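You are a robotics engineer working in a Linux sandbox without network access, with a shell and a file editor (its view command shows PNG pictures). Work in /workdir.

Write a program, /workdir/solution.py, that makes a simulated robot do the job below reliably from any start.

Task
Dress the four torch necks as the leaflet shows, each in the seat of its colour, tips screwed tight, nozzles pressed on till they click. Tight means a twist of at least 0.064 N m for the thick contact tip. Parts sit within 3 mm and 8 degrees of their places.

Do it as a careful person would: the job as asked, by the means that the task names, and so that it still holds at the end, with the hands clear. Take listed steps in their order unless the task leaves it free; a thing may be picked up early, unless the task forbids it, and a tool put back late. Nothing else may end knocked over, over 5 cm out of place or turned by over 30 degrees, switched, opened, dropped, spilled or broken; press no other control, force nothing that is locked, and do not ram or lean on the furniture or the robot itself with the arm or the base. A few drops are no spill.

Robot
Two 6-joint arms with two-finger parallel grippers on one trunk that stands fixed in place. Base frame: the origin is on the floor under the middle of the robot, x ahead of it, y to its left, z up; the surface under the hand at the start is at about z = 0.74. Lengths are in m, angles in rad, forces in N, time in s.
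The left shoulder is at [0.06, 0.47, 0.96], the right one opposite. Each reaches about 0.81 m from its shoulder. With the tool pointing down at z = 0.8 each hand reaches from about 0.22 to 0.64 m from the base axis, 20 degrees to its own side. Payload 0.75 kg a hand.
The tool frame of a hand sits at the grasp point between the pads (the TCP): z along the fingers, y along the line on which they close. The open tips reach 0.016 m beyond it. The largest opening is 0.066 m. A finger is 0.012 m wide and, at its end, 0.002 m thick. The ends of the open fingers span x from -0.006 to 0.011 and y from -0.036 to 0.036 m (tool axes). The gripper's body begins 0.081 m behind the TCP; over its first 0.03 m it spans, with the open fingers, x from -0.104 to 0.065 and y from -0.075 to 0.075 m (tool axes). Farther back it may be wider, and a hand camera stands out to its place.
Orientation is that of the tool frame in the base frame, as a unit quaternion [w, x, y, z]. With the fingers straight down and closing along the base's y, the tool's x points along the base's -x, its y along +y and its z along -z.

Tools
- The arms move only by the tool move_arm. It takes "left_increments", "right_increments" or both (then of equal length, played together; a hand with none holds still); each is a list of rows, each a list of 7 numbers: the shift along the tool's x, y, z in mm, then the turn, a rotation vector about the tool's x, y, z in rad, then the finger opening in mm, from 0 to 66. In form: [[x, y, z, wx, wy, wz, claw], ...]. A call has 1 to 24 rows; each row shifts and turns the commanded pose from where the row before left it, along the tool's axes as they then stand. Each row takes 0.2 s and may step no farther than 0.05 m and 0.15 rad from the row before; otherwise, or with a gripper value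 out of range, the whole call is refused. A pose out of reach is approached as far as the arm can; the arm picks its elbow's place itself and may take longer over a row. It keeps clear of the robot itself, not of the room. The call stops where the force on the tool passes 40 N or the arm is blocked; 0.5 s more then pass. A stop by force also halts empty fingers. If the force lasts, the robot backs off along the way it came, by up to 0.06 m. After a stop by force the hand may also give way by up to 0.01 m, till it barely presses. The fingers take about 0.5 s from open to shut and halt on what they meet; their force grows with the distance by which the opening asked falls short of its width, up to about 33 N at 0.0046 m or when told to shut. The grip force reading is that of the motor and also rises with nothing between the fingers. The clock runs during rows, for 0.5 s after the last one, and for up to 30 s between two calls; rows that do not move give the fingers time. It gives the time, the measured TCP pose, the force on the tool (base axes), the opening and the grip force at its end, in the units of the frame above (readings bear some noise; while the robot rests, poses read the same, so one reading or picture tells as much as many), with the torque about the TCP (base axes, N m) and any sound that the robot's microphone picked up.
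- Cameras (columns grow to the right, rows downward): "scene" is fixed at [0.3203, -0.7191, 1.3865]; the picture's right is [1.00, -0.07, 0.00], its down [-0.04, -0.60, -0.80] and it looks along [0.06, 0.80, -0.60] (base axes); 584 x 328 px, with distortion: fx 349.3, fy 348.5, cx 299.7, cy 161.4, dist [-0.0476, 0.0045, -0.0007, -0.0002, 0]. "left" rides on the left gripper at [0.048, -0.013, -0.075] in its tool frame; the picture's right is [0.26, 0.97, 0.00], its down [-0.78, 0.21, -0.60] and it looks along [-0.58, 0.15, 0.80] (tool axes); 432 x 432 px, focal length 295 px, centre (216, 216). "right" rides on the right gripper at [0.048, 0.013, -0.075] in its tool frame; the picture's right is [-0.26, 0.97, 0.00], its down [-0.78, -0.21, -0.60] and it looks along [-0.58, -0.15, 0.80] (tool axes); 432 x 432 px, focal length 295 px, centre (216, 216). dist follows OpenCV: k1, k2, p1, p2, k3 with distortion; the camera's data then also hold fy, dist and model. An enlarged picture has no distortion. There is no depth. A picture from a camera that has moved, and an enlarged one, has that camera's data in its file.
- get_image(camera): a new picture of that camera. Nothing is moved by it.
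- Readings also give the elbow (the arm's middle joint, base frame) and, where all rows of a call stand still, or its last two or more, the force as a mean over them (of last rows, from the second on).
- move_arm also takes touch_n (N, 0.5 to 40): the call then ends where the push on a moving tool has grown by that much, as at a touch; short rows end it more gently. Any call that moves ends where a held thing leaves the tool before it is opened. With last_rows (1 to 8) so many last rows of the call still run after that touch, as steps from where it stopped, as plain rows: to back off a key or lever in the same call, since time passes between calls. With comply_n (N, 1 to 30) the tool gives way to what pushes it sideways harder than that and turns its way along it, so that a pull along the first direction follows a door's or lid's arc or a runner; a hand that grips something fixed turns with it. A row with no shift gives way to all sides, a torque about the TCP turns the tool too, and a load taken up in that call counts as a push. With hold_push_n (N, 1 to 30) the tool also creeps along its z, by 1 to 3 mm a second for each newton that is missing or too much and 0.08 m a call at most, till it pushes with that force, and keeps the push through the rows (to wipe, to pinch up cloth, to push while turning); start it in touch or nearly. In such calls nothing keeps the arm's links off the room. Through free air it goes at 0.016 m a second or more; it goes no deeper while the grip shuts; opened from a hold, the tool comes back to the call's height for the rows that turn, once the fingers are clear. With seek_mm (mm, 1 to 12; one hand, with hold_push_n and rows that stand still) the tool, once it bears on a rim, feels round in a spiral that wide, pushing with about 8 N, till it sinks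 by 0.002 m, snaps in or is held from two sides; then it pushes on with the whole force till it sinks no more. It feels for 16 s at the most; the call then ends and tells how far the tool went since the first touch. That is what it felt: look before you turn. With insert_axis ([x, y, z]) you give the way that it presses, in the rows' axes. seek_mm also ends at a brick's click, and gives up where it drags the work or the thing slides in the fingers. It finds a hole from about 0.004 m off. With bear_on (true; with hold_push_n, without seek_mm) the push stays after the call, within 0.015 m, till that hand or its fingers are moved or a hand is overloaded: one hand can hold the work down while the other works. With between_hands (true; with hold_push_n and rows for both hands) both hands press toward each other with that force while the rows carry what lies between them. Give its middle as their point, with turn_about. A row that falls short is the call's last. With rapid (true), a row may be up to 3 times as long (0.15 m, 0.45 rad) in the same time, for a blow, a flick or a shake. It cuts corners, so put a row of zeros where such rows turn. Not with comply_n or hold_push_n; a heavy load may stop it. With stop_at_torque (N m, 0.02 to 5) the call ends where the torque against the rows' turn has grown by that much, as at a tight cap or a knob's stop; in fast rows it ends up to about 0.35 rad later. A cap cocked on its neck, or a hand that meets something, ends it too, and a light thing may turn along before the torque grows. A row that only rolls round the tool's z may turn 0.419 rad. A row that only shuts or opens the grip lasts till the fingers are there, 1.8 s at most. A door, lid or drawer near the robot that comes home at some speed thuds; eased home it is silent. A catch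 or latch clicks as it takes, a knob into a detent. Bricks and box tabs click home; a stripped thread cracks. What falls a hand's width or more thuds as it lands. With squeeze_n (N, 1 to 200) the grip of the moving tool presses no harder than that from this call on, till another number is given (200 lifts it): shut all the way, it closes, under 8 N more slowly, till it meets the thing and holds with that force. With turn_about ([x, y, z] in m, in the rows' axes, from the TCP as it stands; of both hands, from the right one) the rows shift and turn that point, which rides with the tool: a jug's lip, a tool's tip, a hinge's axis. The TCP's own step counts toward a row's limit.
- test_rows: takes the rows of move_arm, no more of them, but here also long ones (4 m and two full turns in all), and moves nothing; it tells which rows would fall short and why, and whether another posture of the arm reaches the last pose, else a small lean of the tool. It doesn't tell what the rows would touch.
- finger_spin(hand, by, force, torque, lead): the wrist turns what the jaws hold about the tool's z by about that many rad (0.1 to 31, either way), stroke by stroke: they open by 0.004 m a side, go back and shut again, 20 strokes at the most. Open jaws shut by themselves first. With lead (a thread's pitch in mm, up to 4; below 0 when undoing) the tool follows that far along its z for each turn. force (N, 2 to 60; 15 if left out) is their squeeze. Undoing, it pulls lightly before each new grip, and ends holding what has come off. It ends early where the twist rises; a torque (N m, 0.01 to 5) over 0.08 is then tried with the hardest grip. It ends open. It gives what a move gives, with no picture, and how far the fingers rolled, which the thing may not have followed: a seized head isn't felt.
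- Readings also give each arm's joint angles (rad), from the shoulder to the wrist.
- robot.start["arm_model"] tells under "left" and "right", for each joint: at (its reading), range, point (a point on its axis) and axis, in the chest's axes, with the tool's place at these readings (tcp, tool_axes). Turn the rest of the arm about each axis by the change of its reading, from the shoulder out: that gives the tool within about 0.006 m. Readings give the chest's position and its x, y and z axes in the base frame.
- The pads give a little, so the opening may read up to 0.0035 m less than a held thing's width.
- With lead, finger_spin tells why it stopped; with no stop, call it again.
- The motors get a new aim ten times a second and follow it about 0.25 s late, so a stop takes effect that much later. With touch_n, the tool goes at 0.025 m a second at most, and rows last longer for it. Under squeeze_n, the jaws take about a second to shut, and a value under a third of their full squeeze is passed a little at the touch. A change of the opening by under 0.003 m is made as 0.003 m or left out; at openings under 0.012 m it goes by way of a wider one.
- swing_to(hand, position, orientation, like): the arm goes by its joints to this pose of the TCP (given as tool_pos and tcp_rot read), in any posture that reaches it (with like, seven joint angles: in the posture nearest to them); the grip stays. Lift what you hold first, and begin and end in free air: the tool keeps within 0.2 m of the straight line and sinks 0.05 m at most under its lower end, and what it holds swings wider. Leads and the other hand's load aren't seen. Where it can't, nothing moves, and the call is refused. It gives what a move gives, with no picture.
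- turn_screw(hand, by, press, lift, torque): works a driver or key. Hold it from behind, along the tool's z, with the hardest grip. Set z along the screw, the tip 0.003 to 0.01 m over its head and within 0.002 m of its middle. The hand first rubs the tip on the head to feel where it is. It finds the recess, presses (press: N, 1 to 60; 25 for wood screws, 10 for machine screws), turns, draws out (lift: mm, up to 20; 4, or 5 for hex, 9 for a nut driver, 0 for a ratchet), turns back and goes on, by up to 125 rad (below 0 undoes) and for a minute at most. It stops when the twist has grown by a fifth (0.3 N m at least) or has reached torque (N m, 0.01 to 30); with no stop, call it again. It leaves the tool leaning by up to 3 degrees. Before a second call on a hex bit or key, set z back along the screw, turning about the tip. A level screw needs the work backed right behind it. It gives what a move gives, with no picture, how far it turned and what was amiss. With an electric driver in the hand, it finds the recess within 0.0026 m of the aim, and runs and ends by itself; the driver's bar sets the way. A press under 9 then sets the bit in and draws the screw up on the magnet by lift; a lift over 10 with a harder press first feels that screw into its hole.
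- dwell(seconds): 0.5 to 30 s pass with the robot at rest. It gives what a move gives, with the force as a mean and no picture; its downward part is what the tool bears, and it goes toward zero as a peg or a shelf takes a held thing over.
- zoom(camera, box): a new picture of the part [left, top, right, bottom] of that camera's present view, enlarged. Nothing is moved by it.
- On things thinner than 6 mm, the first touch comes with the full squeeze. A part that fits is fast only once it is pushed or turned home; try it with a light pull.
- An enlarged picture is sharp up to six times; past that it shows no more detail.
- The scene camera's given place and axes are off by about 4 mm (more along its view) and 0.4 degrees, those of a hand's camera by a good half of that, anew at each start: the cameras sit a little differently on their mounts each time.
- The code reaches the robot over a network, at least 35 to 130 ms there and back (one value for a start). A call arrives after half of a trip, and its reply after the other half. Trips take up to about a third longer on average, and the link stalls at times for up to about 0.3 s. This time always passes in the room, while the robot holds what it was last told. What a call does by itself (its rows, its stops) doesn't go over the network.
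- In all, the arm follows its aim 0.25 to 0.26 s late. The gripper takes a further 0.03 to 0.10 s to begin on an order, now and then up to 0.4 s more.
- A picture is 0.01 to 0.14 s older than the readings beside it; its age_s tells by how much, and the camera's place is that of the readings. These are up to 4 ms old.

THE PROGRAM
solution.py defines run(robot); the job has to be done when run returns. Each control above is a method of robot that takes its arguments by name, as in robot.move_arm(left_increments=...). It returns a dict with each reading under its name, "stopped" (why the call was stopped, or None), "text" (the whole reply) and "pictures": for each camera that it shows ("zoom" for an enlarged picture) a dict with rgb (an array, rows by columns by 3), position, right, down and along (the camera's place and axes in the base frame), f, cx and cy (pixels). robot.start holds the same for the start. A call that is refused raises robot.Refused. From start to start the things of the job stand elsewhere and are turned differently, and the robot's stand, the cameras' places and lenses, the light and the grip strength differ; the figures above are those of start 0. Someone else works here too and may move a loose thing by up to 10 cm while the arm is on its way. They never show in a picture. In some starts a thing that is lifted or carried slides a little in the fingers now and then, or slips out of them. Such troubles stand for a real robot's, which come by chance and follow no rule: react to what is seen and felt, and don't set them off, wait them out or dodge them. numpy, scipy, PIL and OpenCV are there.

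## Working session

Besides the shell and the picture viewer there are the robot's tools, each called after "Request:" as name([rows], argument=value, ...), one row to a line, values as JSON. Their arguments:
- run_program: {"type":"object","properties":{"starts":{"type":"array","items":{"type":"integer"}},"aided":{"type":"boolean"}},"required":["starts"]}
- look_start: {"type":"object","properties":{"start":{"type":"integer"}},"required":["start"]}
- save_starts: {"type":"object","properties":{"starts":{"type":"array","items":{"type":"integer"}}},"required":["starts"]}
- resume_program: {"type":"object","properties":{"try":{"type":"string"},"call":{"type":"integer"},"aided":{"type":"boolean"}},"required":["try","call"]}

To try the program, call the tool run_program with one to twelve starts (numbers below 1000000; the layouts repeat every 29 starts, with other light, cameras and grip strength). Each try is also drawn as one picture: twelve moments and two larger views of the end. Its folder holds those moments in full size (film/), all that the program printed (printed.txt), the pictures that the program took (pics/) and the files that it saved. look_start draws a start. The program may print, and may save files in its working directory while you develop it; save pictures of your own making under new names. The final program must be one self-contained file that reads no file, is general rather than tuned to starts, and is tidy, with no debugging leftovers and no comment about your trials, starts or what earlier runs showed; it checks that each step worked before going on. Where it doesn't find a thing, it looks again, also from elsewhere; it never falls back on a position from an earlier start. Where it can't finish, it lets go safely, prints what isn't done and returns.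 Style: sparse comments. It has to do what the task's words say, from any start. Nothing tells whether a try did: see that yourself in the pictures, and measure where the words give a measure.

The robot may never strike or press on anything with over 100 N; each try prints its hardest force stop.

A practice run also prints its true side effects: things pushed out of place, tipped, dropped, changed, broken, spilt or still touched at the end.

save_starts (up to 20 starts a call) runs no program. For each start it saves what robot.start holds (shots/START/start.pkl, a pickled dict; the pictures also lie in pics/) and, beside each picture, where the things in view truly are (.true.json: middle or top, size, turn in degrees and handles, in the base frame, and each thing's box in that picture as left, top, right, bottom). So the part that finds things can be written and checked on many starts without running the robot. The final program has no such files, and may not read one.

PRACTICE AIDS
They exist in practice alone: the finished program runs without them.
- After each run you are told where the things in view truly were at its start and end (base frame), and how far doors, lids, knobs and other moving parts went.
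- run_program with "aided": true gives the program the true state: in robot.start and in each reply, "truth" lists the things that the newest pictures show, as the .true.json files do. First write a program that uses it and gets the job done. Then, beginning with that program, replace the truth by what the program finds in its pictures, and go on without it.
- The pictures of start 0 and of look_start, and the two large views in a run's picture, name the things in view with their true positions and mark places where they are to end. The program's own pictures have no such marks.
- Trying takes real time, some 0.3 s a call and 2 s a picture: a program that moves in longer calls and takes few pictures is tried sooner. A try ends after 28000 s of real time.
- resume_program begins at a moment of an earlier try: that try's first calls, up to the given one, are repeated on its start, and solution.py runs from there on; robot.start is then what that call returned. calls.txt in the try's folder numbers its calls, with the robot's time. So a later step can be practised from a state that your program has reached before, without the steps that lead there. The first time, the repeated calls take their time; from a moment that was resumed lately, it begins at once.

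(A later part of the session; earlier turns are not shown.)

Request:
resume_program(try="059_start71", call=408)

```text
start 71: the program ran to its end; ended at 1023 s after 252 calls; force stops 0; side effects: tn neck3 is still touched; picture: runs/061_start71/film.png
truly, at the start (base frame, m): white torch neck middle [0.5, 0.265, 0.811], turned -70.0 degrees; insulator ring middle [0.366, 0.383, 0.745], turned 33.0 degrees; gas diffuser middle [0.611, 0.003, 0.749], turned -115.0 degrees; blue torch neck middle [0.36, 0.265, 0.811], turned -125.0 degrees; insulator ring middle [0.41, 0.19, 0.745], turned -10.0 degrees; gas diffuser middle [0.296, 0.074, 0.749], turned -64.0 degrees; red torch neck middle [0.57, 0.265, 0.811], turned -30.0 degrees; insulator ring middle [0.62, 0.082, 0.745], turned -18.0 degrees; gas diffuser middle [0.534, -0.216, 0.749], turned -92.0 degrees; green torch neck middle [0.43, 0.265, 0.811], turned -90.0 degrees; insulator ring middle [0.352, -0.037, 0.745], turned -80.0 degrees; gas diffuser middle [0.605, -0.232, 0.749], turned 86.0 degrees; thick contact tip middle [0.3, -0.01, 0.746], turned -63.0 degrees; wide gas nozzle middle [0.442, -0.134, 0.754], turned 165.0 degrees; thick contact tip middle [0.361, -0.155, 0.746], turned 164.0 degrees; wide gas nozzle middle [0.462, 0.0, 0.754], turned -170.0 degrees
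truly, at the end (base frame, m): white torch neck middle [0.525, 0.128, 0.819], turned -90.0 degrees; insulator ring middle [0.366, 0.383, 0.745], turned 33.0 degrees; gas diffuser middle [0.329, 0.188, 0.749], turned -113.0 degrees; blue torch neck middle [0.36, 0.265, 0.811], turned -125.0 degrees; insulator ring middle [0.41, 0.19, 0.745], turned -10.0 degrees; gas diffuser middle [0.296, 0.074, 0.749], turned -64.0 degrees; red torch neck middle [0.57, 0.265, 0.811], turned -30.0 degrees; insulator ring middle [0.35, 0.088, 0.745], turned -17.0 degrees; gas diffuser middle [0.534, -0.216, 0.749], turned -92.0 degrees; green torch neck middle [0.526, -0.089, 0.819], turned 90.0 degrees; insulator ring middle [0.352, -0.037, 0.745], turned -80.0 degrees; gas diffuser middle [0.605, -0.232, 0.749], turned 86.0 degrees; thick contact tip middle [0.3, -0.01, 0.746], turned -63.0 degrees; wide gas nozzle middle [0.442, -0.134, 0.754], turned 165.0 degrees; thick contact tip middle [0.361, -0.155, 0.746], turned 164.0 degrees; wide gas nozzle middle [0.469, 0.386, 0.754], turned -150.0 degrees
0 a 1.6 plan err [0.3 0.4]
    start depth 19.4 tcp r/t -0.9 -0.2 F -12 -0 4
    pressed depth 19.3 tcp r/t 1.9 -0.2 F -17 -0 10
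1 a 0.7 plan err [0.1 1.3]
    start depth 19.7 tcp r/t 2.1 -0.2 F -17 -2 3
    pressed depth 19.3 tcp r/t 3.8 -0.2 F -20 -0 10
2 a 0.7 plan err [ 1.4 -1.2]
    start depth 19.2 tcp r/t 1.3 0.1 F -17 -1 1
    pressed depth 19.2 tcp r/t 4.0 0.1 F -25 -1 11
3 a 1.6 plan err [-0.  -0.7]
    start depth 18.8 tcp r/t -1.3 -0.3 F -15 -2 3
    pressed depth 18.9 tcp r/t 2.3 0.1 F -22 0 12
4 a 0.0 plan err [-0.9  0.6]
    start depth 19.1 tcp r/t 2.7 0.2 F -25 1 6
    pressed depth 19.2 tcp r/t 3.5 0.2 F -25 1 10
5 a 0.0 plan err [0.4 0.6]
    start depth 19.0 tcp r/t 2.8 0.3 F -22 1 4
    pressed depth 19.1 tcp r/t 3.8 0.0 F -23 1 10
6 a -0.7 plan err [ 0.7 -0.4]
    start depth 19.4 tcp r/t 0.6 -0.5 F -15 1 4
    pressed depth 18.7 tcp r/t 2.8 -0.3 F -22 1 10
7 a 1.6 plan err [0.1 0.4]
    start depth 19.5 tcp r/t 0.4 0.1 F -14 -1 4
    pressed depth 18.9 tcp r/t 2.7 -0.0 F -22 -0 12
8 a 3.1 plan err [-0.5  1.3]
    start depth 18.7 tcp r/t -2.9 -0.8 F 20 -2 -3
    pressed depth 19.5 tcp r/t -0.7 -0.0 F -5 -0 6
9 a 3.1 plan err [0.2 1.2]
    start depth 18.5 tcp r/t -2.9 0.1 F 14 0 -3
    pressed depth 19.4 tcp r/t -0.3 0.4 F -11 1 8
10 a 0.0 plan err [-0.1  2.1]
    start depth 11.4 tcp r/t 0.6 0.1 F -12 -1 0
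    pressed depth 19.2 tcp r/t 2.8 -0.1 F -26 -0 12
11 a 1.6 plan err [-0.6 -0.7]
    start depth 18.9 tcp r/t -0.3 -0.2 F -13 -1 2
    pressed depth 19.0 tcp r/t 2.4 -0.3 F -20 -0 10
12 a -0.7 plan err [-0.2  0.6]
    start depth 19.1 tcp r/t 2.4 -0.2 F -30 1 11
    pressed depth 19.1 tcp r/t 2.7 -0.3 F -30 0 11
13 a 3.1 plan err [ 0.5 -0.9]
    start depth 17.8 tcp r/t -2.6 -0.3 F 16 -0 -1
    pressed depth 19.1 tcp r/t 0.6 0.2 F -15 0 7
cpu 3 calls 660
```

```bash
cd /workdir && ls && wc -l src/*.py && cat src/skills.py
```

```text
__pycache__
ba.pkl
d007.pkl
deckB.pkl
e_deck.py
e_see.py
ed.py
eq1.py
eq_a.txt
eq_b.txt
final.py
final_057.py
fing.py
leaf.pkl
lg.py
lib.py
m.py
mk
mm.py
mont.py
o1.txt
off.py
old
pics
plot.py
r1.py
r2.py
r3.py
r4.py
r5.py
rb.py
rect.py
runs
sheet.py
shots
solution.py
src
src_057
src_old1
src_old10
src_old2
src_old3
src_old4
src_old5
src_old6
src_old7
src_old8
src_old9
st.sh
start0
t1.py
t10.py
t11.py
t12.py
t13.py
t14.py
t15.py
t2.py
t20.py
t21.py
t22.py
t23.py
t24.py
t25.py
t26.py
t27.py
t28.py
t29.py
t3.py
t30.py
t31.py
t32.py
t33.py
t34.py
t35.py
t36.py
t37.py
t38.py
t4.py
t40.py
t41.py
t42.py
t43.py
t44.py
t45.py
t46.py
t47.py
t48.py
t49.py
t5.py
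t50.py
t51.py
t52.py
t53.py
t54.py
t55.py
t56.py
t57.py
t58.py
t59.py
t6.py
t60.py
t61.py
t62.py
t63.py
t64.py
t65.py
t66.py
t67.py
t68.py
t69.py
t7.py
t70.py
t71.py
t72.py
t73.py
t8.py
t80.py
t81.py
t82.py
t83.py
t84.py
t85.py
t86.py
t87.py
t88.py
t89.py
t9.py
t90.py
t91.py
tidy1.py
v
   255 src/arm.py
    69 src/bench.py
   156 src/dev.py
   221 src/find.py
   335 src/job.py
   161 src/kin.py
   151 src/parts.py
   356 src/plan.py
   184 src/shapes.py
   462 src/skills.py
   185 src/view.py
   135 src/world.py
  2670 total


PADS = np.array((0.003, 0, 0.012))
PITCH, OVERTURN = 0.00115, 0.0009
SEARCH = 1e-3 * np.array([(0, 0), (0, 0), (1.2, 0), (-1.2, 0), (0, 1.2), (0, -1.2)])
TWISTS = [grasp(tilt, 0.019, (0.003, 0.0085)) for tilt in (80, 70, 90, 60)]
ANY_GRASP = np.zeros((2, 1))
Way = collections.namedtuple("Way", "cost daring hold end")


class Worker:
    """Moves one arm at a time, looks at things and handles them."""

    def __init__(self, robot):
        link = Link(robot)
        self.arms = [Arm(link, hand) for hand in HANDS]
        self.world = World()
        self.busy, self.stale = None, False
        self.doubt, self.random = 0, np.random.default_rng(0)

    def noise(self, size):
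        """Added to costs, so that what has just failed is tried in another way."""
        return 0.4 * self.doubt * self.random.random(size)

    def park(self):
        if self.busy:
            self.travel(self.busy, self.busy.rest)
            self.busy = None

    def travel(self, arm, goal):
        if self.busy is not arm:
            self.park()
            self.busy = arm
        for _ in range(4):
            path = route(self.world, arm, arm.q, goal)
            if path:
                arm.follow(path)
                if np.abs(arm.q - goal).max() < 0.08:
                    return
            elif path := route(self.world, arm, arm.q, arm.rest):
                arm.follow(path)
                if not route(self.world, arm, arm.q, goal):
                    break
            else:
                self.withdraw(arm)
        raise Setback("the arm does not get there")

    def withdraw(self, arm):
        """Draws the hand back or up, whichever way has more room."""
        T, ways = arm.T, [(0, 1)] if arm.held else [(1, 0), (1, 0.5), (1, 2), (0, 1)]
        moves = [0.045 * unit(up * EZ - back * T[:3, 2]) for back, up in ways]
        paths = [arm.reach(shifted(T, np.outer((0.3, 0.6, 1), d)), np.sign(arm.q[4])) for d in moves]
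        spaces = [min(room(self.world, arm, q).min(), 0.002) if ease(q).min() > 0 else -1 for q in paths]
        if max(spaces) > -1:
            arm.glide(shifted(T, moves[np.argmax(spaces)]))
        else:
            arm.follow([arm.q - 0.08 * np.eye(6)[1]])

    def turn_to(self, arm, target, distances, slants, cost=None, floor=TABLE + 0.03):
        """Takes the camera to a free viewpoint, the steepest unless a cost is given; tells whether there was one."""
        q, slant = viewpoints(arm, target, distances, slants)
        if not len(q):
            return False
        costs = cost(q) if cost else slant + 0.1 * np.abs(q - arm.q).max(1) + 0.2 * (q[:, 4] * arm.q[4] < 0)
        q = q[np.argsort(costs + self.noise(len(q)))[:600]]
        for batch in np.array_split(q, len(q) // 40 + 1):
            ok = room(self.world, arm, batch, 0.066, floor=floor) > 0.015
            if ok.any():
                self.travel(arm, batch[ok.argmax()])
                return True
        return False

    def look(self, arm, *args, **options):
        return arm.picture() if self.turn_to(arm, *args, **options) else None

    def face(self, thing, distances, slants, tried=()):
        """Takes a camera to where nothing hides the part, on another side than the views tried; gives its arm."""
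        X, arm = thing.middle, self.nearer_arm(thing.middle)
        arm.claw = 66.0

        def cost(q):
            eyes = (arm.model(q) @ arm.mount)[:, :3, 3]
            rays = unit(eyes - X)
            blocked = self.world.gaps(np.linspace(X + 0.03 * rays, eyes, 12), [thing], 0).min(0) < 0.012
            known = sum(rays @ unit(v.T[:3, 3] - X) > 0.85 for v in tried)
            oblique = np.abs(rays @ thing.T[:3, 2]) + (1 - rays[:, 2]) * (not thing.upright)
            return oblique + 2 * blocked + known + 0.1 * np.abs(q - arm.q).max(1)
        if not self.turn_to(arm, X, distances, slants, cost):
            raise Setback(f"the {thing} cannot be looked at")
        return arm

    def nearer_arm(self, X):
        return min(self.arms, key=lambda arm: np.linalg.norm(arm.shoulder - X))

    def lose(self, thing):
        self.world.things.remove(thing)
        self.world.ghosts.append(thing)
        self.world.phantoms.append(thing)
        self.stale = True
        raise Setback(f"the {thing} is not where it was seen")

    def refit(self, thing, views):
        """Places a part anew by close pictures; for a contact tip this also tells which way it points."""
        shape, sights = thing.shape, [sight(self.world, v, [thing]) for v in views]
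        if thing.station:
            reaches = (6, 4, 2, 1, 0.5) if shape is NECK else (2, 1, 0.5)
            T, share, _ = fit_shifted(shape, thing.T, sights, [0.003, 0.003, 0.002], reaches)
        else:
            starts = [thing.T]
            if not thing.upright and not thing.turn_known:
                starts.append(thing.T @ pose(rx(np.pi), shape.length * EZ))
            T, share, _ = max((fit_on_table(shape, P, sights) for P in starts), key=support)
        if share < 0.33:
            self.lose(thing)
        thing.T = T

    def inspect(self, thing):
        """Looks at a lying part from near by."""
        arm = self.face(thing, (0.2, 0.26), (0.1, 0.35, 0.6, 0.85))
        self.refit(thing, [arm.close_up(thing.middle, thing.shape.length + 0.03)])
        thing.turn_known = True

    def reach_for(self, thing, hold):
        """Brings the open fingers round a part, after a last look at it; gives their pose."""
        arm, G, seen = hold.arm, inv(thing.T) @ hold.T, thing.T
        openings = hold.opening + np.array((0, 0.004, 0.008, 0.02))
        arm.claw = 1e3 * min(widest(self.world, arm, [backed(hold.T, 0.04)], hold.flip, openings, [thing]), 0.066)
        self.travel(arm, arm.reach(backed(hold.T, 0.04), hold.flip))
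        self.refit(thing, [arm.picture()])
        T = thing.T @ G
        if np.abs(apply(thing.T, thing.shape.shell) - apply(seen, thing.shape.shell)).max() > 0.005 \
                and stances(self.world, arm, T, hold.opening, [thing])[0] == np.inf:
            raise Setback(f"the {thing} has moved")
        arm.grip(hold.opening and widest(self.world, arm, [T, backed(T, 0.02)], hold.flip, openings[:3], [thing]))
        for back, within in ((0.014, 0.001), (0, 0.0012)):
            arm.glide(backed(T, back))
            arm.home_in(PADS, apply(backed(T, back), PADS), within, tries=3)
        if np.linalg.norm((apply(arm.T, PADS) - apply(T, PADS)) / (0.004, 0.004, 0.006)) > 1:
            raise Setback(f"the hand does not get to the {thing}")
        return T

    def take(self, thing, hold):
        """Grips a part and lifts it."""
        arm, T = hold.arm, self.reach_for(thing, hold)
        arm.width, width = arm.clamp(), hold.width or GRIPPED[thing.shape]
        if hold.skew and arm.width > width + 0.0008:
            self.stale = True
            raise Setback(f"the {thing} does not turn square between the fingers")
        if not 0.75 * width < arm.width < width + 0.0025:
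            self.lose(thing)
        place, station, lift = thing.T, thing.station, 0.07 if thing.aloft else 0.04
        squared = pose(rz(hold.skew), T[:3, 3]) @ shifted(place, -T[:3, 3])
        self.world.things.remove(thing)
        thing.T, thing.station, thing.home, arm.held = inv(T) @ squared, None, False, thing
        try:
            if station and station.is_seat:
                self.draw_out(arm, FOOT)
            arm.glide(shifted(T, lift * EZ))
        except Setback:
            self.let_go(arm, place, station)
            raise

    def draw_out(self, arm, depth):
        """Pulls a part up by force rather than by way, for any push to the side wedges it."""
        T = arm.T
        for force in (6, 9, 12, 15, 18, 21, 24):
            arm.glide(shifted(T, (arm.T[2, 3] - T[2, 3] + 0.002) * EZ), force=force * EZ)
            if arm.T[2, 3] - T[2, 3] > depth:
                return
        raise Setback(f"the {arm.held} sticks")

    def check_hold(self, arm, views):
        """Places the held part anew in the hand; a neck's turn is known as long as its foot is made out."""
        thing = arm.held
        T, share, _ = fit_in_hand(thing.shape, thing.T, views, (5, 2.5, 1, 0.5))
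        if share > 0.35:
            thing.T = T
        if thing.shape is NECK:
            close = arm.close_up(apply(arm.T @ thing.T, 0.012 * EZ), 0.05)
            T = find_foot(thing.T, close)
            T, share, _ = fit_in_hand(NECK, T, [views[0], close], (1.5, 0.8, 0.5, 0.4), 0.001, foot_edges)
            thing.T, thing.turn_known = (T, True) if share > 0.5 else (thing.T, False)

    def let_go(self, arm, T, station=None):
        """Opens the hand where it is and draws it back; the part is then taken to be at T."""
        thing, arm.held = arm.held, None
        thing.T, thing.station = T, station
        self.world.things.append(thing)
        openings = max(arm.width, 2 * thing.shape.radius - 0.001) + np.array((0.007, 0.011, 0.015))
        skip = self.world.stack(station) if station else [thing]
        arm.grip(widest(self.world, arm, [arm.T], np.sign(arm.q[4]), openings, skip))
        self.withdraw(arm)

    def find_spot(self, arm, upright, wanted):
        """A resting pose from which the held part is easily taken again, and the tool's pose and flip to let go."""
        thing, opening = arm.held, arm.width + 0.009
        users = [a for a, costs in zip(self.arms, wanted) if costs.min() < 2]
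        spots, best = free_spots(self.world, thing.shape, upright, users + [arm])[:120], (np.inf,)
        for lean in (np.pi, 0.9, 0.5):
            G = release(thing, upright, opening, lean)
            for n, P in enumerate(spots):
                cost, flip = stances(self.world, arm, shifted(P, 0.001 * EZ) @ G, opening, [])
                for k in np.argsort(cost)[:1 if upright else len(P):2]:
                    if cost[k] < min(best[0], 3):
                        later = np.sort((taking_costs(self.world, self.arms, thing, P[k]) + wanted).min(1))
                        option = cost[k] + min(later[0], 9) + 0.2 * min(later[1], 3), P[k], P[k] @ G, flip[k]
                        best = min(best, option, key=lambda b: b[0])
                if best[0] < 0.5 + 0.03 * n:
                    break
            if best[0] < np.inf:
                return best[1:]
        raise Setback(f"there is no free spot for the {thing}")

    def set_down(self, arm, wanted=ANY_GRASP):
        """Lays the held part on the table; wanted adds a cost for each [arm, grasp] by which it may be taken again."""
        thing = arm.held
        self.check_hold(arm, [arm.picture()])
        upright = thing.shape is RING or thing.shape is DIFFUSER and abs((arm.T @ thing.T)[2, 2]) > 0.8
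        place, T, flip = self.find_spot(arm, upright, wanted)
        point = thing.middle
        self.travel(arm, arm.reach(shifted(T, 0.04 * EZ), flip))
        arm.glide(shifted(T, 0.008 * EZ))
        arm.sink(point, apply(T, point), 0.001)
        self.let_go(arm, place)
        if upright:
            self.refit(thing, [arm.picture()])
        else:
            self.inspect(thing)

    def push(self, thing, hold, end):
        """Shoves a part out of its corner with the shut fingertips, or pinches it and drags it out."""
        arm, T = hold.arm, self.reach_for(thing, hold)
        place, shift, self.stale = thing.T, (end - hold.T)[:3, 3], True
        if hold.opening:
            arm.grip(0, 12)
        arm.glide(shifted(T, shift), 0.003)
        if hold.opening:
            thing.T = shifted(place, shift * (1, 1, 0))
            arm.grip(hold.opening + 0.003)
            self.withdraw(arm)
        else:
            arm.glide(shifted(T, shift + 0.04 * EZ))
        T, share, _ = fit_on_table(thing.shape, place, [sight(self.world, arm.picture(), [thing])])
        if share > 0.5 and np.abs(apply(T, thing.shape.shell) - apply(place, thing.shape.shell)).max() < 0.004:
            raise Setback(f"the {thing} does not give way")

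    def way_to_move(self, world, thing):
        """The best hold or push for a part that lies awkwardly; the margins shrink till there is a fair one."""
        ways = []
        for daring in (0, 0.5, 1):
            with world.dare(daring):
                found = [(best_hold(world, self.arms, thing, self.noise), None)]
                if found[0][0].cost > 3.5 - self.doubt / 2:
                    found.append(best_push(world, self.arms, thing, self.noise))
            ways += [Way(hold.cost + 2 * daring, daring, hold, end) for hold, end in found]
            if min(way.cost for way in ways) < 5:
                break
        return min(ways, key=lambda way: way.cost)

    def relocate(self, thing, wanted=ANY_GRASP):
        """Moves a part that lies awkwardly to a better spot, or a step toward it; tells whether there was a way."""
        cost, daring, hold, end = self.way_to_move(self.world, thing)
        if cost == np.inf:
            return False
        with self.world.dare(daring):
            self.take(thing, hold) if end is None else self.push(thing, hold, end)
        if hold.arm.held:
            self.set_down(hold.arm, wanted)
        return True

    def locate(self, station, views, but=None):
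        """The pose of a station as these views show it."""
        stack = [t for t in self.world.stack(station) if t is not but]
        if not stack and not station.is_seat:
            return station.T
        sights = [sight(self.world, v, stack) for v in views]
        T, share, _ = fit_shifted(Stack(stack) if stack else Socket, station.T, sights, [0.001, 0.001, 0.0006])
        return T if share > 0.4 else station.T

    def put(self, arm, station, azimuth, flip):
        """Fits the held part to a station, lets go and checks that it is there."""
        thing, base = arm.held, station.T
        clear, mouth, rest = LEVELS[thing.shape]

        def at(height):
            return base @ pose(rz(azimuth), height * EZ) @ inv(thing.T)

        def look():
            """Places the part in the hand and the station anew; gives how deep the one is in the other."""
            nonlocal azimuth, base
            views, before = [arm.picture(), arm.close_up(apply(base, clear * EZ), 0.06)], thing.T
            self.check_hold(arm, views)
            if thing.shape is NECK and not thing.turn_known:
                raise Setback(f"the foot of the {thing} cannot be made out")
            azimuth += np.pi * (before[:3, 0] @ thing.T[:3, 0] < 0)
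            base = self.locate(station, views)
            return base[2, 3] + mouth - (arm.T @ thing.T)[2, 3]
        self.travel(arm, arm.reach(at(clear + 0.015), flip))
        for miss in SEARCH:
            arm.glide(at(clear + 0.007))
            look()
            arm.glide(at(mouth + 0.005))
            if self.enter(arm, apply(base, (*miss, mouth))) or thing.shape is TIP and look() > 0.0012:
                return self.push_home(arm, base[2, 3] + rest, station)
        arm.glide(at(clear + 0.015))
        raise Setback(f"the {thing} does not go onto {station}")

    def enter(self, arm, mouth):
        """Lowers the held part; tells whether it has gone in far enough to be let go."""
        shape, point = arm.held.shape, arm.held.T[:3, 3]

        def depth():
            return mouth[2] - apply(arm.T, point)[2]
        if shape is TIP:
            # The thread may take the tip with a jolt, or out of the fingers.
            with contextlib.suppress(Setback):
                arm.sink(point, mouth, 0.004)
            return arm.slipped or depth() > 0.002
        arm.sink(point, mouth, 0.005)
        if 0.0025 < depth() < 0.009:
            arm.glide(shifted(arm.T, (depth() - 0.012) * EZ), 0.004, force=-2 * EZ, point=point)
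        if shape is not NECK or depth() > 0.008:
            return depth() > 0.008
        arm.seek()
        if 0.0035 < depth() < 0.006:
            self.draw_out(arm, depth())
        return depth() > 0.006

    def push_home(self, arm, height, station):
        """Presses the held part down till its lower end is at this height, or a nozzle till it clicks, and lets go."""
        thing, clicks, point = arm.held, arm.clicks, arm.held.T[:3, 3]
        T = shifted(arm.T, (height - apply(arm.T, point)[2]) * EZ)
        if thing.shape is not TIP:
            for force in (0, 8, 14, 20, 26) if thing.shape is NOZZLE else (0, 3, 7):
                arm.glide(T, 0.008, force=-force * EZ, point=point)
                if arm.clicks > clicks if thing.shape is NOZZLE else apply(arm.T, point)[2] < height + 0.002:
                    break
            if force > 3:
                arm.glide(arm.T, force=0 * EZ)
        thing.clicked = thing.clicked or arm.clicks > clicks
        X = (T @ thing.T)[:3, 0]
        self.let_go(arm, pose(rz(np.arctan2(X[1], X[0])), station.T[:3, 3] + LEVELS[thing.shape][2] * EZ), station)
        self.confirm(thing, self.pictures(arm, thing))

    def pictures(self, arm, thing):
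        """A wide and a close picture of a part on a station."""
        length = min(thing.shape.length, 0.06)
        return [arm.picture(), arm.close_up(apply(thing.T, (length / 2 - 0.005) * EZ), length + 0.04)]

    def measure(self, thing, views):
        """Finds how high a part sits on what is below it; gives its pose, or None if these views do not show it."""
        station, shape = thing.station, thing.shape
        clear, _, rest = LEVELS[shape]
        base, sights = self.locate(station, views, thing), [sight(self.world, v, [thing]) for v in views]
        across = unit(np.cross(thing.middle - views[0].T[:3, 3], EZ))
        axes, lean = np.array([across, np.cross(EZ, across), EZ]), 0.015 if shape in (NECK, NOZZLE) else 1e-6
        spread = [0.001, 1e-6] if station.is_seat else [0.003, 0.003]
        reaches = (3, 1.5, 0.8, 0.5) if station.is_seat else (6, 4, 2, 1, 0.5)

        def fit(height):
            def place(x):
                return pose(rx(x[3]) @ ry(x[4]) @ thing.T[:3, :3], base[:3, 3] + height * EZ + x[:3] @ axes)
            return fit_shape(shape, sights, place, spread + [0.003, lean, lean], reaches)
        heights = np.arange(rest, rest + 0.011 if shape is TIP else clear, 0.004)
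        T, share, count = max(map(fit, heights), key=support)
        if share < {RING: 0.6, DIFFUSER: 0.53}.get(shape, 0.47) or share * count < 60:
            return None
        thing.proud = T[2, 3] - base[2, 3] - rest
        thing.T = pose(thing.T[:3, :3], apply(station.T, (rest + thing.proud) * EZ))
        thing.home = shape is not TIP and thing.proud < (0.001 if shape is NOZZLE and not thing.clicked else 0.002)
        return T

    def seen_on_station(self, thing, views=(), looks=2):
        """Measures a part by these views, and failing that from other sides; tells whether it was there."""
        tried = []
        while not views or self.measure(thing, views) is None:
            tried += views[:1]
            if not looks:
                return False
            views, looks = self.pictures(self.face(thing, (0.15, 0.2, 0.26), (0.7, 0.9, 1.1), tried), thing), looks - 1
        return True

    def confirm(self, thing, views=()):
        if not self.seen_on_station(thing, views):
            self.lose(thing)

    def press_again(self, thing):
        """Grips a part that sits too high and pushes it down; one that does not give way is taken off again."""
        T = thing.T @ pose(rz(AZIMUTHS)) @ np.array(GRASPS[thing.shape])[:, None]
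        station, opening = thing.station, 2 * thing.shape.radius + 0.009
        stuck = thing.presses > 1 and thing.proud > 0.005
        lifts = (0.035, 0.07) if stuck else (-thing.proud,)
        costs, flips = np.stack([stances(self.world, a, T, opening, [thing], lifts) for a in self.arms], 1)
        k = cheapest(costs + self.noise(costs.shape) + 0.3 * thing.presses * self.random.random(costs.shape))
        arm = self.arms[k[0]]
        hold = Hold(0, arm, T[k[1:]], flips[k], opening)
        if stuck:
            self.take(thing, hold)
            thing.presses, self.stale = 0, True
            return
        T = self.reach_for(thing, hold)
        arm.width, thing.presses = arm.clamp(), thing.presses + 1
        self.world.things.remove(thing)
        thing.T, arm.held = inv(T) @ thing.T, thing
        self.push_home(arm, (T @ thing.T)[2, 3] - thing.proud, station)

    def screw(self, tip):
        """Turns a contact tip down stroke by stroke; once it sits, on with the hardest grip till the fingers slip."""
        station = tip.station
        arcs = [(*best_arc(self.world, arm, station, G), arm, G) for arm in self.arms for G in TWISTS]
        _, azimuths, flip, arm, G = max(arcs, key=lambda arc: round(arc[0], 0) - 8 * self.noise(1)[0])
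        if azimuths is None:
            raise Setback(f"there is no room to turn the tip on {station}")
        first, last = azimuths[[0, -1]]
        point, place = apply(inv(G), 0.019 * EZ), tip.T[:3, 3]

        def at(azimuth):
            return pose(rz(azimuth), place) @ G

        def sweep(end, **options):
            start = (first + last) / 2 + wrap(np.arctan2(arm.T[1, 2], arm.T[0, 2]) - (first + last) / 2)
            way = np.linspace(start, end, int(abs(end - start) / 0.12) + 2)[1:]
            arm.follow(arm.reach(at(way), flip), point=point, **options)

        def stroke(hard):
            if np.linalg.norm(offset(arm.T, at(first))[:3]) > 0.01:
                arm.glide(at(first))
            arm.home_in(point, place + 0.019 * EZ, 0.0015, tries=4)
            if not 0.008 < (arm.clamp() if hard else arm.grip(0, 12)) < 0.0125:
                raise Setback("the fingers have missed the tip")
            sweep(last, force=-2 * EZ)
            arm.grip(0.026)
            sweep(first)

        arm.claw, advance = 26.0, PITCH * (first - last) / (2 * np.pi)
        self.travel(arm, arm.reach(backed(at(first), 0.04), flip))
        left, allowed, hard = tip.proud, 0.0009, False
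        for _ in range(10):
            T = self.measure(tip, self.pictures(arm, tip))
            if T is None:
                self.withdraw(arm)
                self.confirm(tip)
                raise Setback(f"the tip on {station} is hard to see")
            if left < -OVERTURN:
                if tip.proud < allowed:
                    tip.home = True
                    return self.withdraw(arm)
                allowed += 0.0003
            hard = hard or tip.proud > left + 0.001
            place, left = T[:3, 3], max(left, tip.proud)
            for _ in range(int(0.0019 / advance) + 1):
                stroke(hard or left < 0.0005 + advance)
                place, left = place - np.clip(left, 0, advance) * EZ, left - advance
                if left < -OVERTURN:
                    break
        raise Setback(f"the tip on {station} does not go home")


def cheapest(costs):
    if not np.min(costs) < 50:
        raise Setback("no arm can get at it")
    return np.unravel_index(np.argmin(costs), np.shape(costs))
```

```bash
cd /workdir && cat src/job.py
```

```text
# Places on the table that are looked at: always, and while a part is missing.
OVERVIEW = [(-0.15, 0.27), (0.12, 0.3), (0.11, 0.02), (-0.15, 0.02), (-0.15, -0.23), (0.12, -0.23)]
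CORNERS = [(-0.2, 0.36), (0, 0.35), (0.18, 0.3), (0.08, 0.14), (-0.08, 0.15), (-0.22, 0.12), (-0.22, -0.1),
           (-0.07, -0.05), (0.08, -0.08), (0.18, -0.27), (0, -0.27), (-0.2, -0.29)]


class Job(Worker):
    """Finds the bench and the parts, and dresses the necks in the leaflet's order."""

    def __init__(self, robot):
        super().__init__(robot)
        self.routes, self.goal, self.trouble, self.views = None, None, None, []
        self.middle = np.mean([arm.T[1, 3] for arm in self.arms]) - 0.04

    def rise_and_rest(self, arm):
        """The first move, before the bench is known: high over it to the arm's own side."""
        q = arm.q
        while fk(arm.hand, q)[2, 3] < 1.03:
            q[1] -= 0.03
        arm.follow([q, arm.rest])

    def take_sight(self, view, span):
        turn_to_fixtures(view, span)
        information = fit_fixtures(view, self.world.hidden, (10, 6, 4, 2, 2), [0.02] * 3 + [0.2] * 3)
        if information is not None:
            view.arm.add_sight(view, information)
            self.views.append(view)
        return information is not None

    def find_bench(self, arm, guess):
        """Looks for the rail, first where it is guessed to be and then to either side; sets the arm's origin."""
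        arm.errors, arm.sights = np.zeros_like(arm.errors), []
        for aside in (0, -0.12, 0.12, -0.24, 0.24, 0.06, -0.06):
            arm.origin, arm.claw = shifted(guess, aside * EY), 66.0
            view = self.look(arm, np.array((-0.06, 0, 0.76)), (0.34, 0.38), (0.2, 0.4, 0.6, 0.75), floor=0.88)
            if view:
                arm.grip(0.032)
                arm.fit_mount([view, arm.picture()], np.linspace(-0.006, 0.006, 5))
                view.T = arm.model(view.q) @ arm.mount
                F = inv(search_fixtures(view)[0])
                arm.origin, view.T = F @ arm.origin, F @ view.T
                if self.take_sight(view, 0.1):
                    return
        raise Setback("the rail cannot be found")

    def calibrate(self, arm):
        """Looks at the fixtures from many postures, to learn where the hand truly is for given readings."""
        done, views = [arm.q], []

        def cost(q):
            novelty = np.linalg.norm((q[:, None] - np.array(done)) * (2, 2, 1.5, 0.7, 1.2, 0.5), axis=2).min(1)
            effort = 0.15 * np.abs(q - arm.q).max(1) + 0.5 * np.maximum(np.abs(q[:, 3]) - 1.8, 0)
            return effort - np.minimum(novelty, 1 if early else 1.8)
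        while len(arm.sights) < 12 and len(done) < 20:
            early = len(arm.sights) < 4
            arm.claw = (66.0, 66.0, 36.0)[len(done) % 3]
            ranges = ((0.28, 0.33), (0.2, 0.5, 0.7)) if early else ((0.17, 0.22, 0.28), (0.2, 0.5, 0.75, 0.95))
            view = self.look(arm, np.array((-0.045, 0, 0.76)), *ranges, cost, 0.86 if early else TABLE + 0.03)
            done.append(arm.q)
            if view:
                views.append(view)
                self.take_sight(view, 0.1 if early else 0.03)
        if len(arm.sights) < 7:
            raise Setback("the fixtures cannot be made out")
        arm.fit_mount(views, (-0.002, 0, 0.002))
        arm.fit_errors()

    def sweep(self, arm, targets, distances=(0.33,)):
        """Pictures of those of these places on the table that lie on the arm's side."""
        arm.claw, other = 66.0, SHOULDER[HANDS[arm.hand == "left"]]
        X = [np.array((*xy, TABLE)) for xy in targets]
        X = [p for p in X if np.linalg.norm(p - arm.shoulder) < np.linalg.norm(p - apply(arm.origin, other)) + 0.08]
        views = [self.look(arm, p, distances, (0.05, 0.25, 0.45, 0.65, 0.85)) for p in X]
        return [v for v in views if v]

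    def get_bearings(self):
        """Finds the bench, which is first sought ahead of the hands, calibrates the arms and sees what lies about."""
        guess, self.views = pose(p=(-0.5, -self.middle, 0)), []
        for arm in self.arms:
            self.rise_and_rest(arm)
        for arm in sorted(self.arms, key=lambda arm: abs(SHOULDER[arm.hand][1] - self.middle)):
            self.find_bench(arm, guess)
            self.calibrate(arm)
            self.views += self.sweep(arm, OVERVIEW)
            guess = arm.base(arm.errors)
        self.world.leaflet = find_leaflet(self.views) or self.world.leaflet
        read_colours(self.world, self.views)
        self.survey(self.views)
        self.views = []

    def survey(self, views=()):
        """Finds the loose parts anew; while some are missing, it looks from other places too."""
        before, views = self.world.loose(), list(views)
        for targets, distances in ((OVERVIEW * (not views), (0.33,)), (CORNERS, (0.24, 0.28))):
            for arm in sorted(self.arms, key=lambda arm: arm is not self.busy):
                views += self.sweep(arm, targets, distances)
            self.world.things = [t for t in self.world.things if t.station]
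            find_parts(self.world, views, 1.25)
            self.search_stations()
            if not any(self.world.missing(shape) for shape in LEVELS):
                break
        self.search_necks()
        find_parts(self.world, views, 0.9)
        self.world.phantoms = [t for t in self.world.phantoms if t.station and self.world.missing(t.shape)]
        for thing in self.world.things:
            if thing.shape is NECK and not thing.colour:
                thing.colour = min({s.colour for s in self.world.seats} - {t.colour for t in self.world.things})
        for thing in self.world.loose():
            for old in before:
                if old.shape is thing.shape and old.turn_known and np.linalg.norm(old.middle - thing.middle) < 0.004:
                    thing.T, thing.turn_known = old.T, True
        self.stale = False

    def search_stations(self):
        """Looks whether a missing part has come to rest on a station."""
        for station in self.world.seats + self.world.pockets:
            shape = (list(LEVELS) + [None])[len(self.world.stack(station))]
            if shape and self.world.missing(shape) and (station.is_seat or shape is NECK):
                thing = fitted_on(station, shape)
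                self.world.things.append(thing)
                if not self.seen_on_station(thing, looks=1):
                    self.world.things.remove(thing)

    def search_necks(self):
        """Looks whether a missing part hangs askew on a neck."""
        for shape, seat in itertools.product(list(LEVELS)[1:], self.world.seats):
            if self.world.missing(shape) and self.world.stack(seat) and not self.part_on(seat, NOZZLE):
                (clear, _, rest), thing = LEVELS[shape], fitted_on(seat, shape)
                arm = self.face(thing, (0.15, 0.2, 0.26), (0.7, 0.9, 1.1))
                views = [arm.picture(), arm.close_up(thing.middle + (clear - rest) / 2 * EZ, shape.length + 0.07)]
                sights, heights = [sight(self.world, v) for v in views], np.arange(rest, clear, 0.007)
                fit = fit_askew(shape, self.locate(seat, views), heights, sights)
                known = self.part_on(seat, shape) and np.linalg.norm((fit[0] - thing.T)[:3, 3]) < 0.006
                if fit[1] > 0.6 and support(fit) > 70 and not known:
                    self.world.things.append(Thing(shape, fit[0]))

    def holder(self):
        return next((arm for arm in self.arms if arm.held), None)

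    def part_on(self, station, shape):
        return next((t for t in self.world.stack(station) if t.shape is shape), None)

    def clear_corners(self):
        """Moves one of the parts that the seated necks would shut in; tells whether there was one."""
        later, kinds = copy.copy(self.world), list(LEVELS)
        for thing in self.world.loose():
            later.things = [t for t in self.world.loose() if kinds.index(t.shape) >= kinds.index(thing.shape)]
            later.things += [fitted_on(seat, shape) for seat in self.world.seats for shape in kinds]
            poses = [thing.T] if thing.turn_known else [thing.T, thing.T @ pose(rx(np.pi), thing.shape.length * EZ)]
            if max(taking_costs(later, self.arms, thing, P).min() for P in poses) < 1.3:
                continue
            now, then = (self.way_to_move(world, thing) for world in (self.world, later))
            if now.cost < then.cost + 0.3 * (thing.middle[0] > 0) + (then.end is not None) - 0.1:
                (self.relocate if thing.turn_known else self.inspect)(thing)
                return True
        return False

    def seat_of(self, neck):
        return next(s for s in self.world.seats if s.colour == neck.colour)

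    def next_neck(self):
        """Takes one step toward having the necks in their seats; tells whether there was any to take."""
        arm, necks = self.holder(), [t for t in self.world.things if t.shape is NECK]
        self.routes = routes = self.routes or NeckRoutes(self.world, self.arms)
        taken = [t.station for t in necks if t.station]
        if arm:
            neck = arm.held
            self.check_hold(arm, [arm.picture()])
            if not neck.turn_known:
                self.travel(arm, arm.rest)
                raise Setback(f"the foot of the {neck} cannot be made out")
            standing = routes.costs(self.seat_of(neck), taken)[2]
            costs, flips = putting_stances(self.world, arm, routes.stations)
            costs = costs + np.tile(standing, 2) + [[99 * (s in taken)] for s in routes.stations]
            i, j = cheapest(costs + self.noise(costs.shape))
            self.put(arm, routes.stations[i], AZIMUTHS[j], flips[i, j])
            return True
        if self.world.missing(NECK):
            self.stale = True
            raise Setback("a neck is missing")
        for neck in necks:
            if not neck.station:
                self.fetch(NECK, [np.minimum(routes.costs(self.seat_of(neck), taken)[1].mean(-1) / 5, 5)])
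                return True
            if neck.station is self.seat_of(neck) and not neck.home:
                self.press_again(neck)
                return True
        left = {t.station: t for t in necks if t.station is not self.seat_of(t)}
        if not left:
            return False
        begun = [s for s, t in left.items() if t.turn_known]
        goals, seated = {s: self.seat_of(t) for s, t in left.items()}, [s for s in taken if s not in left]
        start = (begun or routes.best_order(goals, seated)[1])[0]
        neck = left[start]
        held = routes.costs(self.seat_of(neck), [s for s in taken if s is not start])[1]
        turn_ = round(np.arctan2(neck.T[1, 0], neck.T[0, 0]) / AZIMUTHS[1])
        later = held[..., (turn_ - np.arange(72)) % 36] if neck.turn_known else held.mean(-1, keepdims=True)
        costs, flips = np.stack([station_stances(self.world, arm, NECK, start, GRASPS[NECK]) for arm in self.arms], 1)
        k = cheapest(costs + later + self.noise(costs.shape))
        T = pose(rz(AZIMUTHS[k[2]]), neck.T[:3, 3]) @ GRASPS[NECK][k[1]]
        self.take(neck, Hold(0, self.arms[k[0]], T, flips[k], 2 * NECK.radius + 0.005))
        return True

    def fetch(self, shape, wanted):
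        """Takes a loose part so that it can go to a station; wanted is the cost of that [station, arm, grasp].

        If no part lies right for that, one is moved instead.
        """
        parts = [t for t in self.world.loose(shape) if t.aloft] or self.world.loose(shape)
        for thing in parts:
            if not thing.turn_known:
                self.inspect(thing)
        if not parts:
            self.stale = True
            raise Setback(f"a {shape.name} is missing")
        costs = np.array([taking_costs(self.world, self.arms, t, t.T) for t in parts])[:, None] + wanted
        costs += self.noise(costs.shape)
        pairs = np.minimum(costs.min((2, 3)), 6)
        for i, j in sorted(zip(*linear_sum_assignment(pairs)), key=pairs.__getitem__):
            thing = parts[i]
            if pairs[i, j] < min(2.5 + self.doubt, 6):
                a, g = cheapest(costs[i, j])
                T, opening = direct_grasps(shape, thing.T)[g], 2 * shape.radius + 0.007
                cost, flip = stances(self.world, self.arms[a], T, opening, [thing])
                k = (cost + self.noise(len(T))).argmin()
                self.take(thing, Hold(0, self.arms[a], T[k], flip[k], opening))
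                thing.turn_known = shape is not NECK
                return j
            if self.relocate(thing, wanted[j]):
                return j
        raise Setback(f"no {shape.name} can be got at")

    def next_part(self, shape, below):
        """Takes one step toward having a part of this kind home on each neck; tells whether there was any to take."""
        arm = self.holder()
        seats = [s for s in self.world.seats if self.part_on(s, below) and not self.part_on(s, shape)]
        if arm:
            self.check_hold(arm, [arm.picture()])
            costs, flips = putting_stances(self.world, arm, seats)
            costs += self.noise(costs.shape) + [[0.8 * (s is not self.goal)] for s in seats]
            if costs.min() < 5:
                i, j = cheapest(costs)
                self.put(arm, seats[i], AZIMUTHS[j], flips[i, j])
            else:
                self.set_down(arm)
            return True
        for thing in self.world.things:
            if thing.shape is shape and thing.station and not thing.home:
                (self.screw if shape is TIP else self.press_again)(thing)
                return True
        if seats:
            wanted = [[station_stances(self.world, a, shape, s, GRASPS[shape], AZIMUTHS[::2])[0].min(-1)
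                       for a in self.arms] for s in seats]
            self.goal = seats[self.fetch(shape, np.array(wanted))]
        return bool(seats)

    def recover(self):
        """Frees the hand after a setback."""
        arm = self.busy
        if arm is None:
            return
        if arm.slipped:
            arm.held, self.stale = None, True
        if not arm.held and arm.claw < 30:
            arm.grip(arm.reading("opening") + 0.012)
        if room(self.world, arm, arm.q, held=arm.held) < 0.012:
            self.withdraw(arm)

    def persist(self, step, shape=None):
        """Repeats a step for parts of one kind till there is nothing left to it; starts afresh after each setback."""
        self.doubt = failed = 0
        for _ in range(60):
            try:
                if self.trouble:
                    self.recover()
                if (arm := self.holder()) and (arm.held.shape is not shape or self.stale or failed % 4 == 3):
                    self.set_down(arm)
                if self.stale:
                    self.survey()
                if not step():
                    return
                self.trouble, self.doubt, failed = None, max(self.doubt - 0.5, 0), 0
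            except FAILURES as setback:
                print("setback:", setback)
                self.trouble, self.doubt, failed = setback, self.doubt + 1, failed + 1
                if self.doubt > 7:
                    break
        raise Setback(str(self.trouble or "the work does not get on"))

    def review(self):
        """Looks at all nozzles once more; tells whether one needed another push."""
        for seat in self.world.seats:
            if nozzle := self.part_on(seat, NOZZLE):
                self.confirm(nozzle)
        return self.next_part(NOZZLE, TIP)

    def work(self):
        self.persist(self.get_bearings)
        with contextlib.suppress(Setback):
            self.persist(self.clear_corners)
        self.persist(self.next_neck, NECK)
        for below, shape in zip(LEVELS, list(LEVELS)[1:]):
            self.persist(functools.partial(self.next_part, shape, below), shape)
        self.persist(self.review, NOZZLE)

    def wind_up(self):
        """Lays down what is still held and takes the hands away."""
        for _ in range(4):
            try:
                self.recover()
                if self.holder():
                    self.set_down(self.holder())
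                return self.park()
            except FAILURES as setback:
                print("setback:", setback)
                self.doubt += 1

    def report(self):
        done = [(t.shape, t.station) for t in self.world.things if t.home and t.colour in (None, t.station.colour)]
        undone = [f"the {shape.name} on {seat}" for shape in LEVELS for seat in self.world.seats
                  if (shape, seat) not in done]
        print("Not done: " + ", ".join(undone) if undone else "All four necks are dressed.")


def run(robot):
    job = Job(robot)
    try:
        job.work()
    except Setback as setback:
        print("giving up:", setback)
    finally:
        job.wind_up()
        job.report()
```

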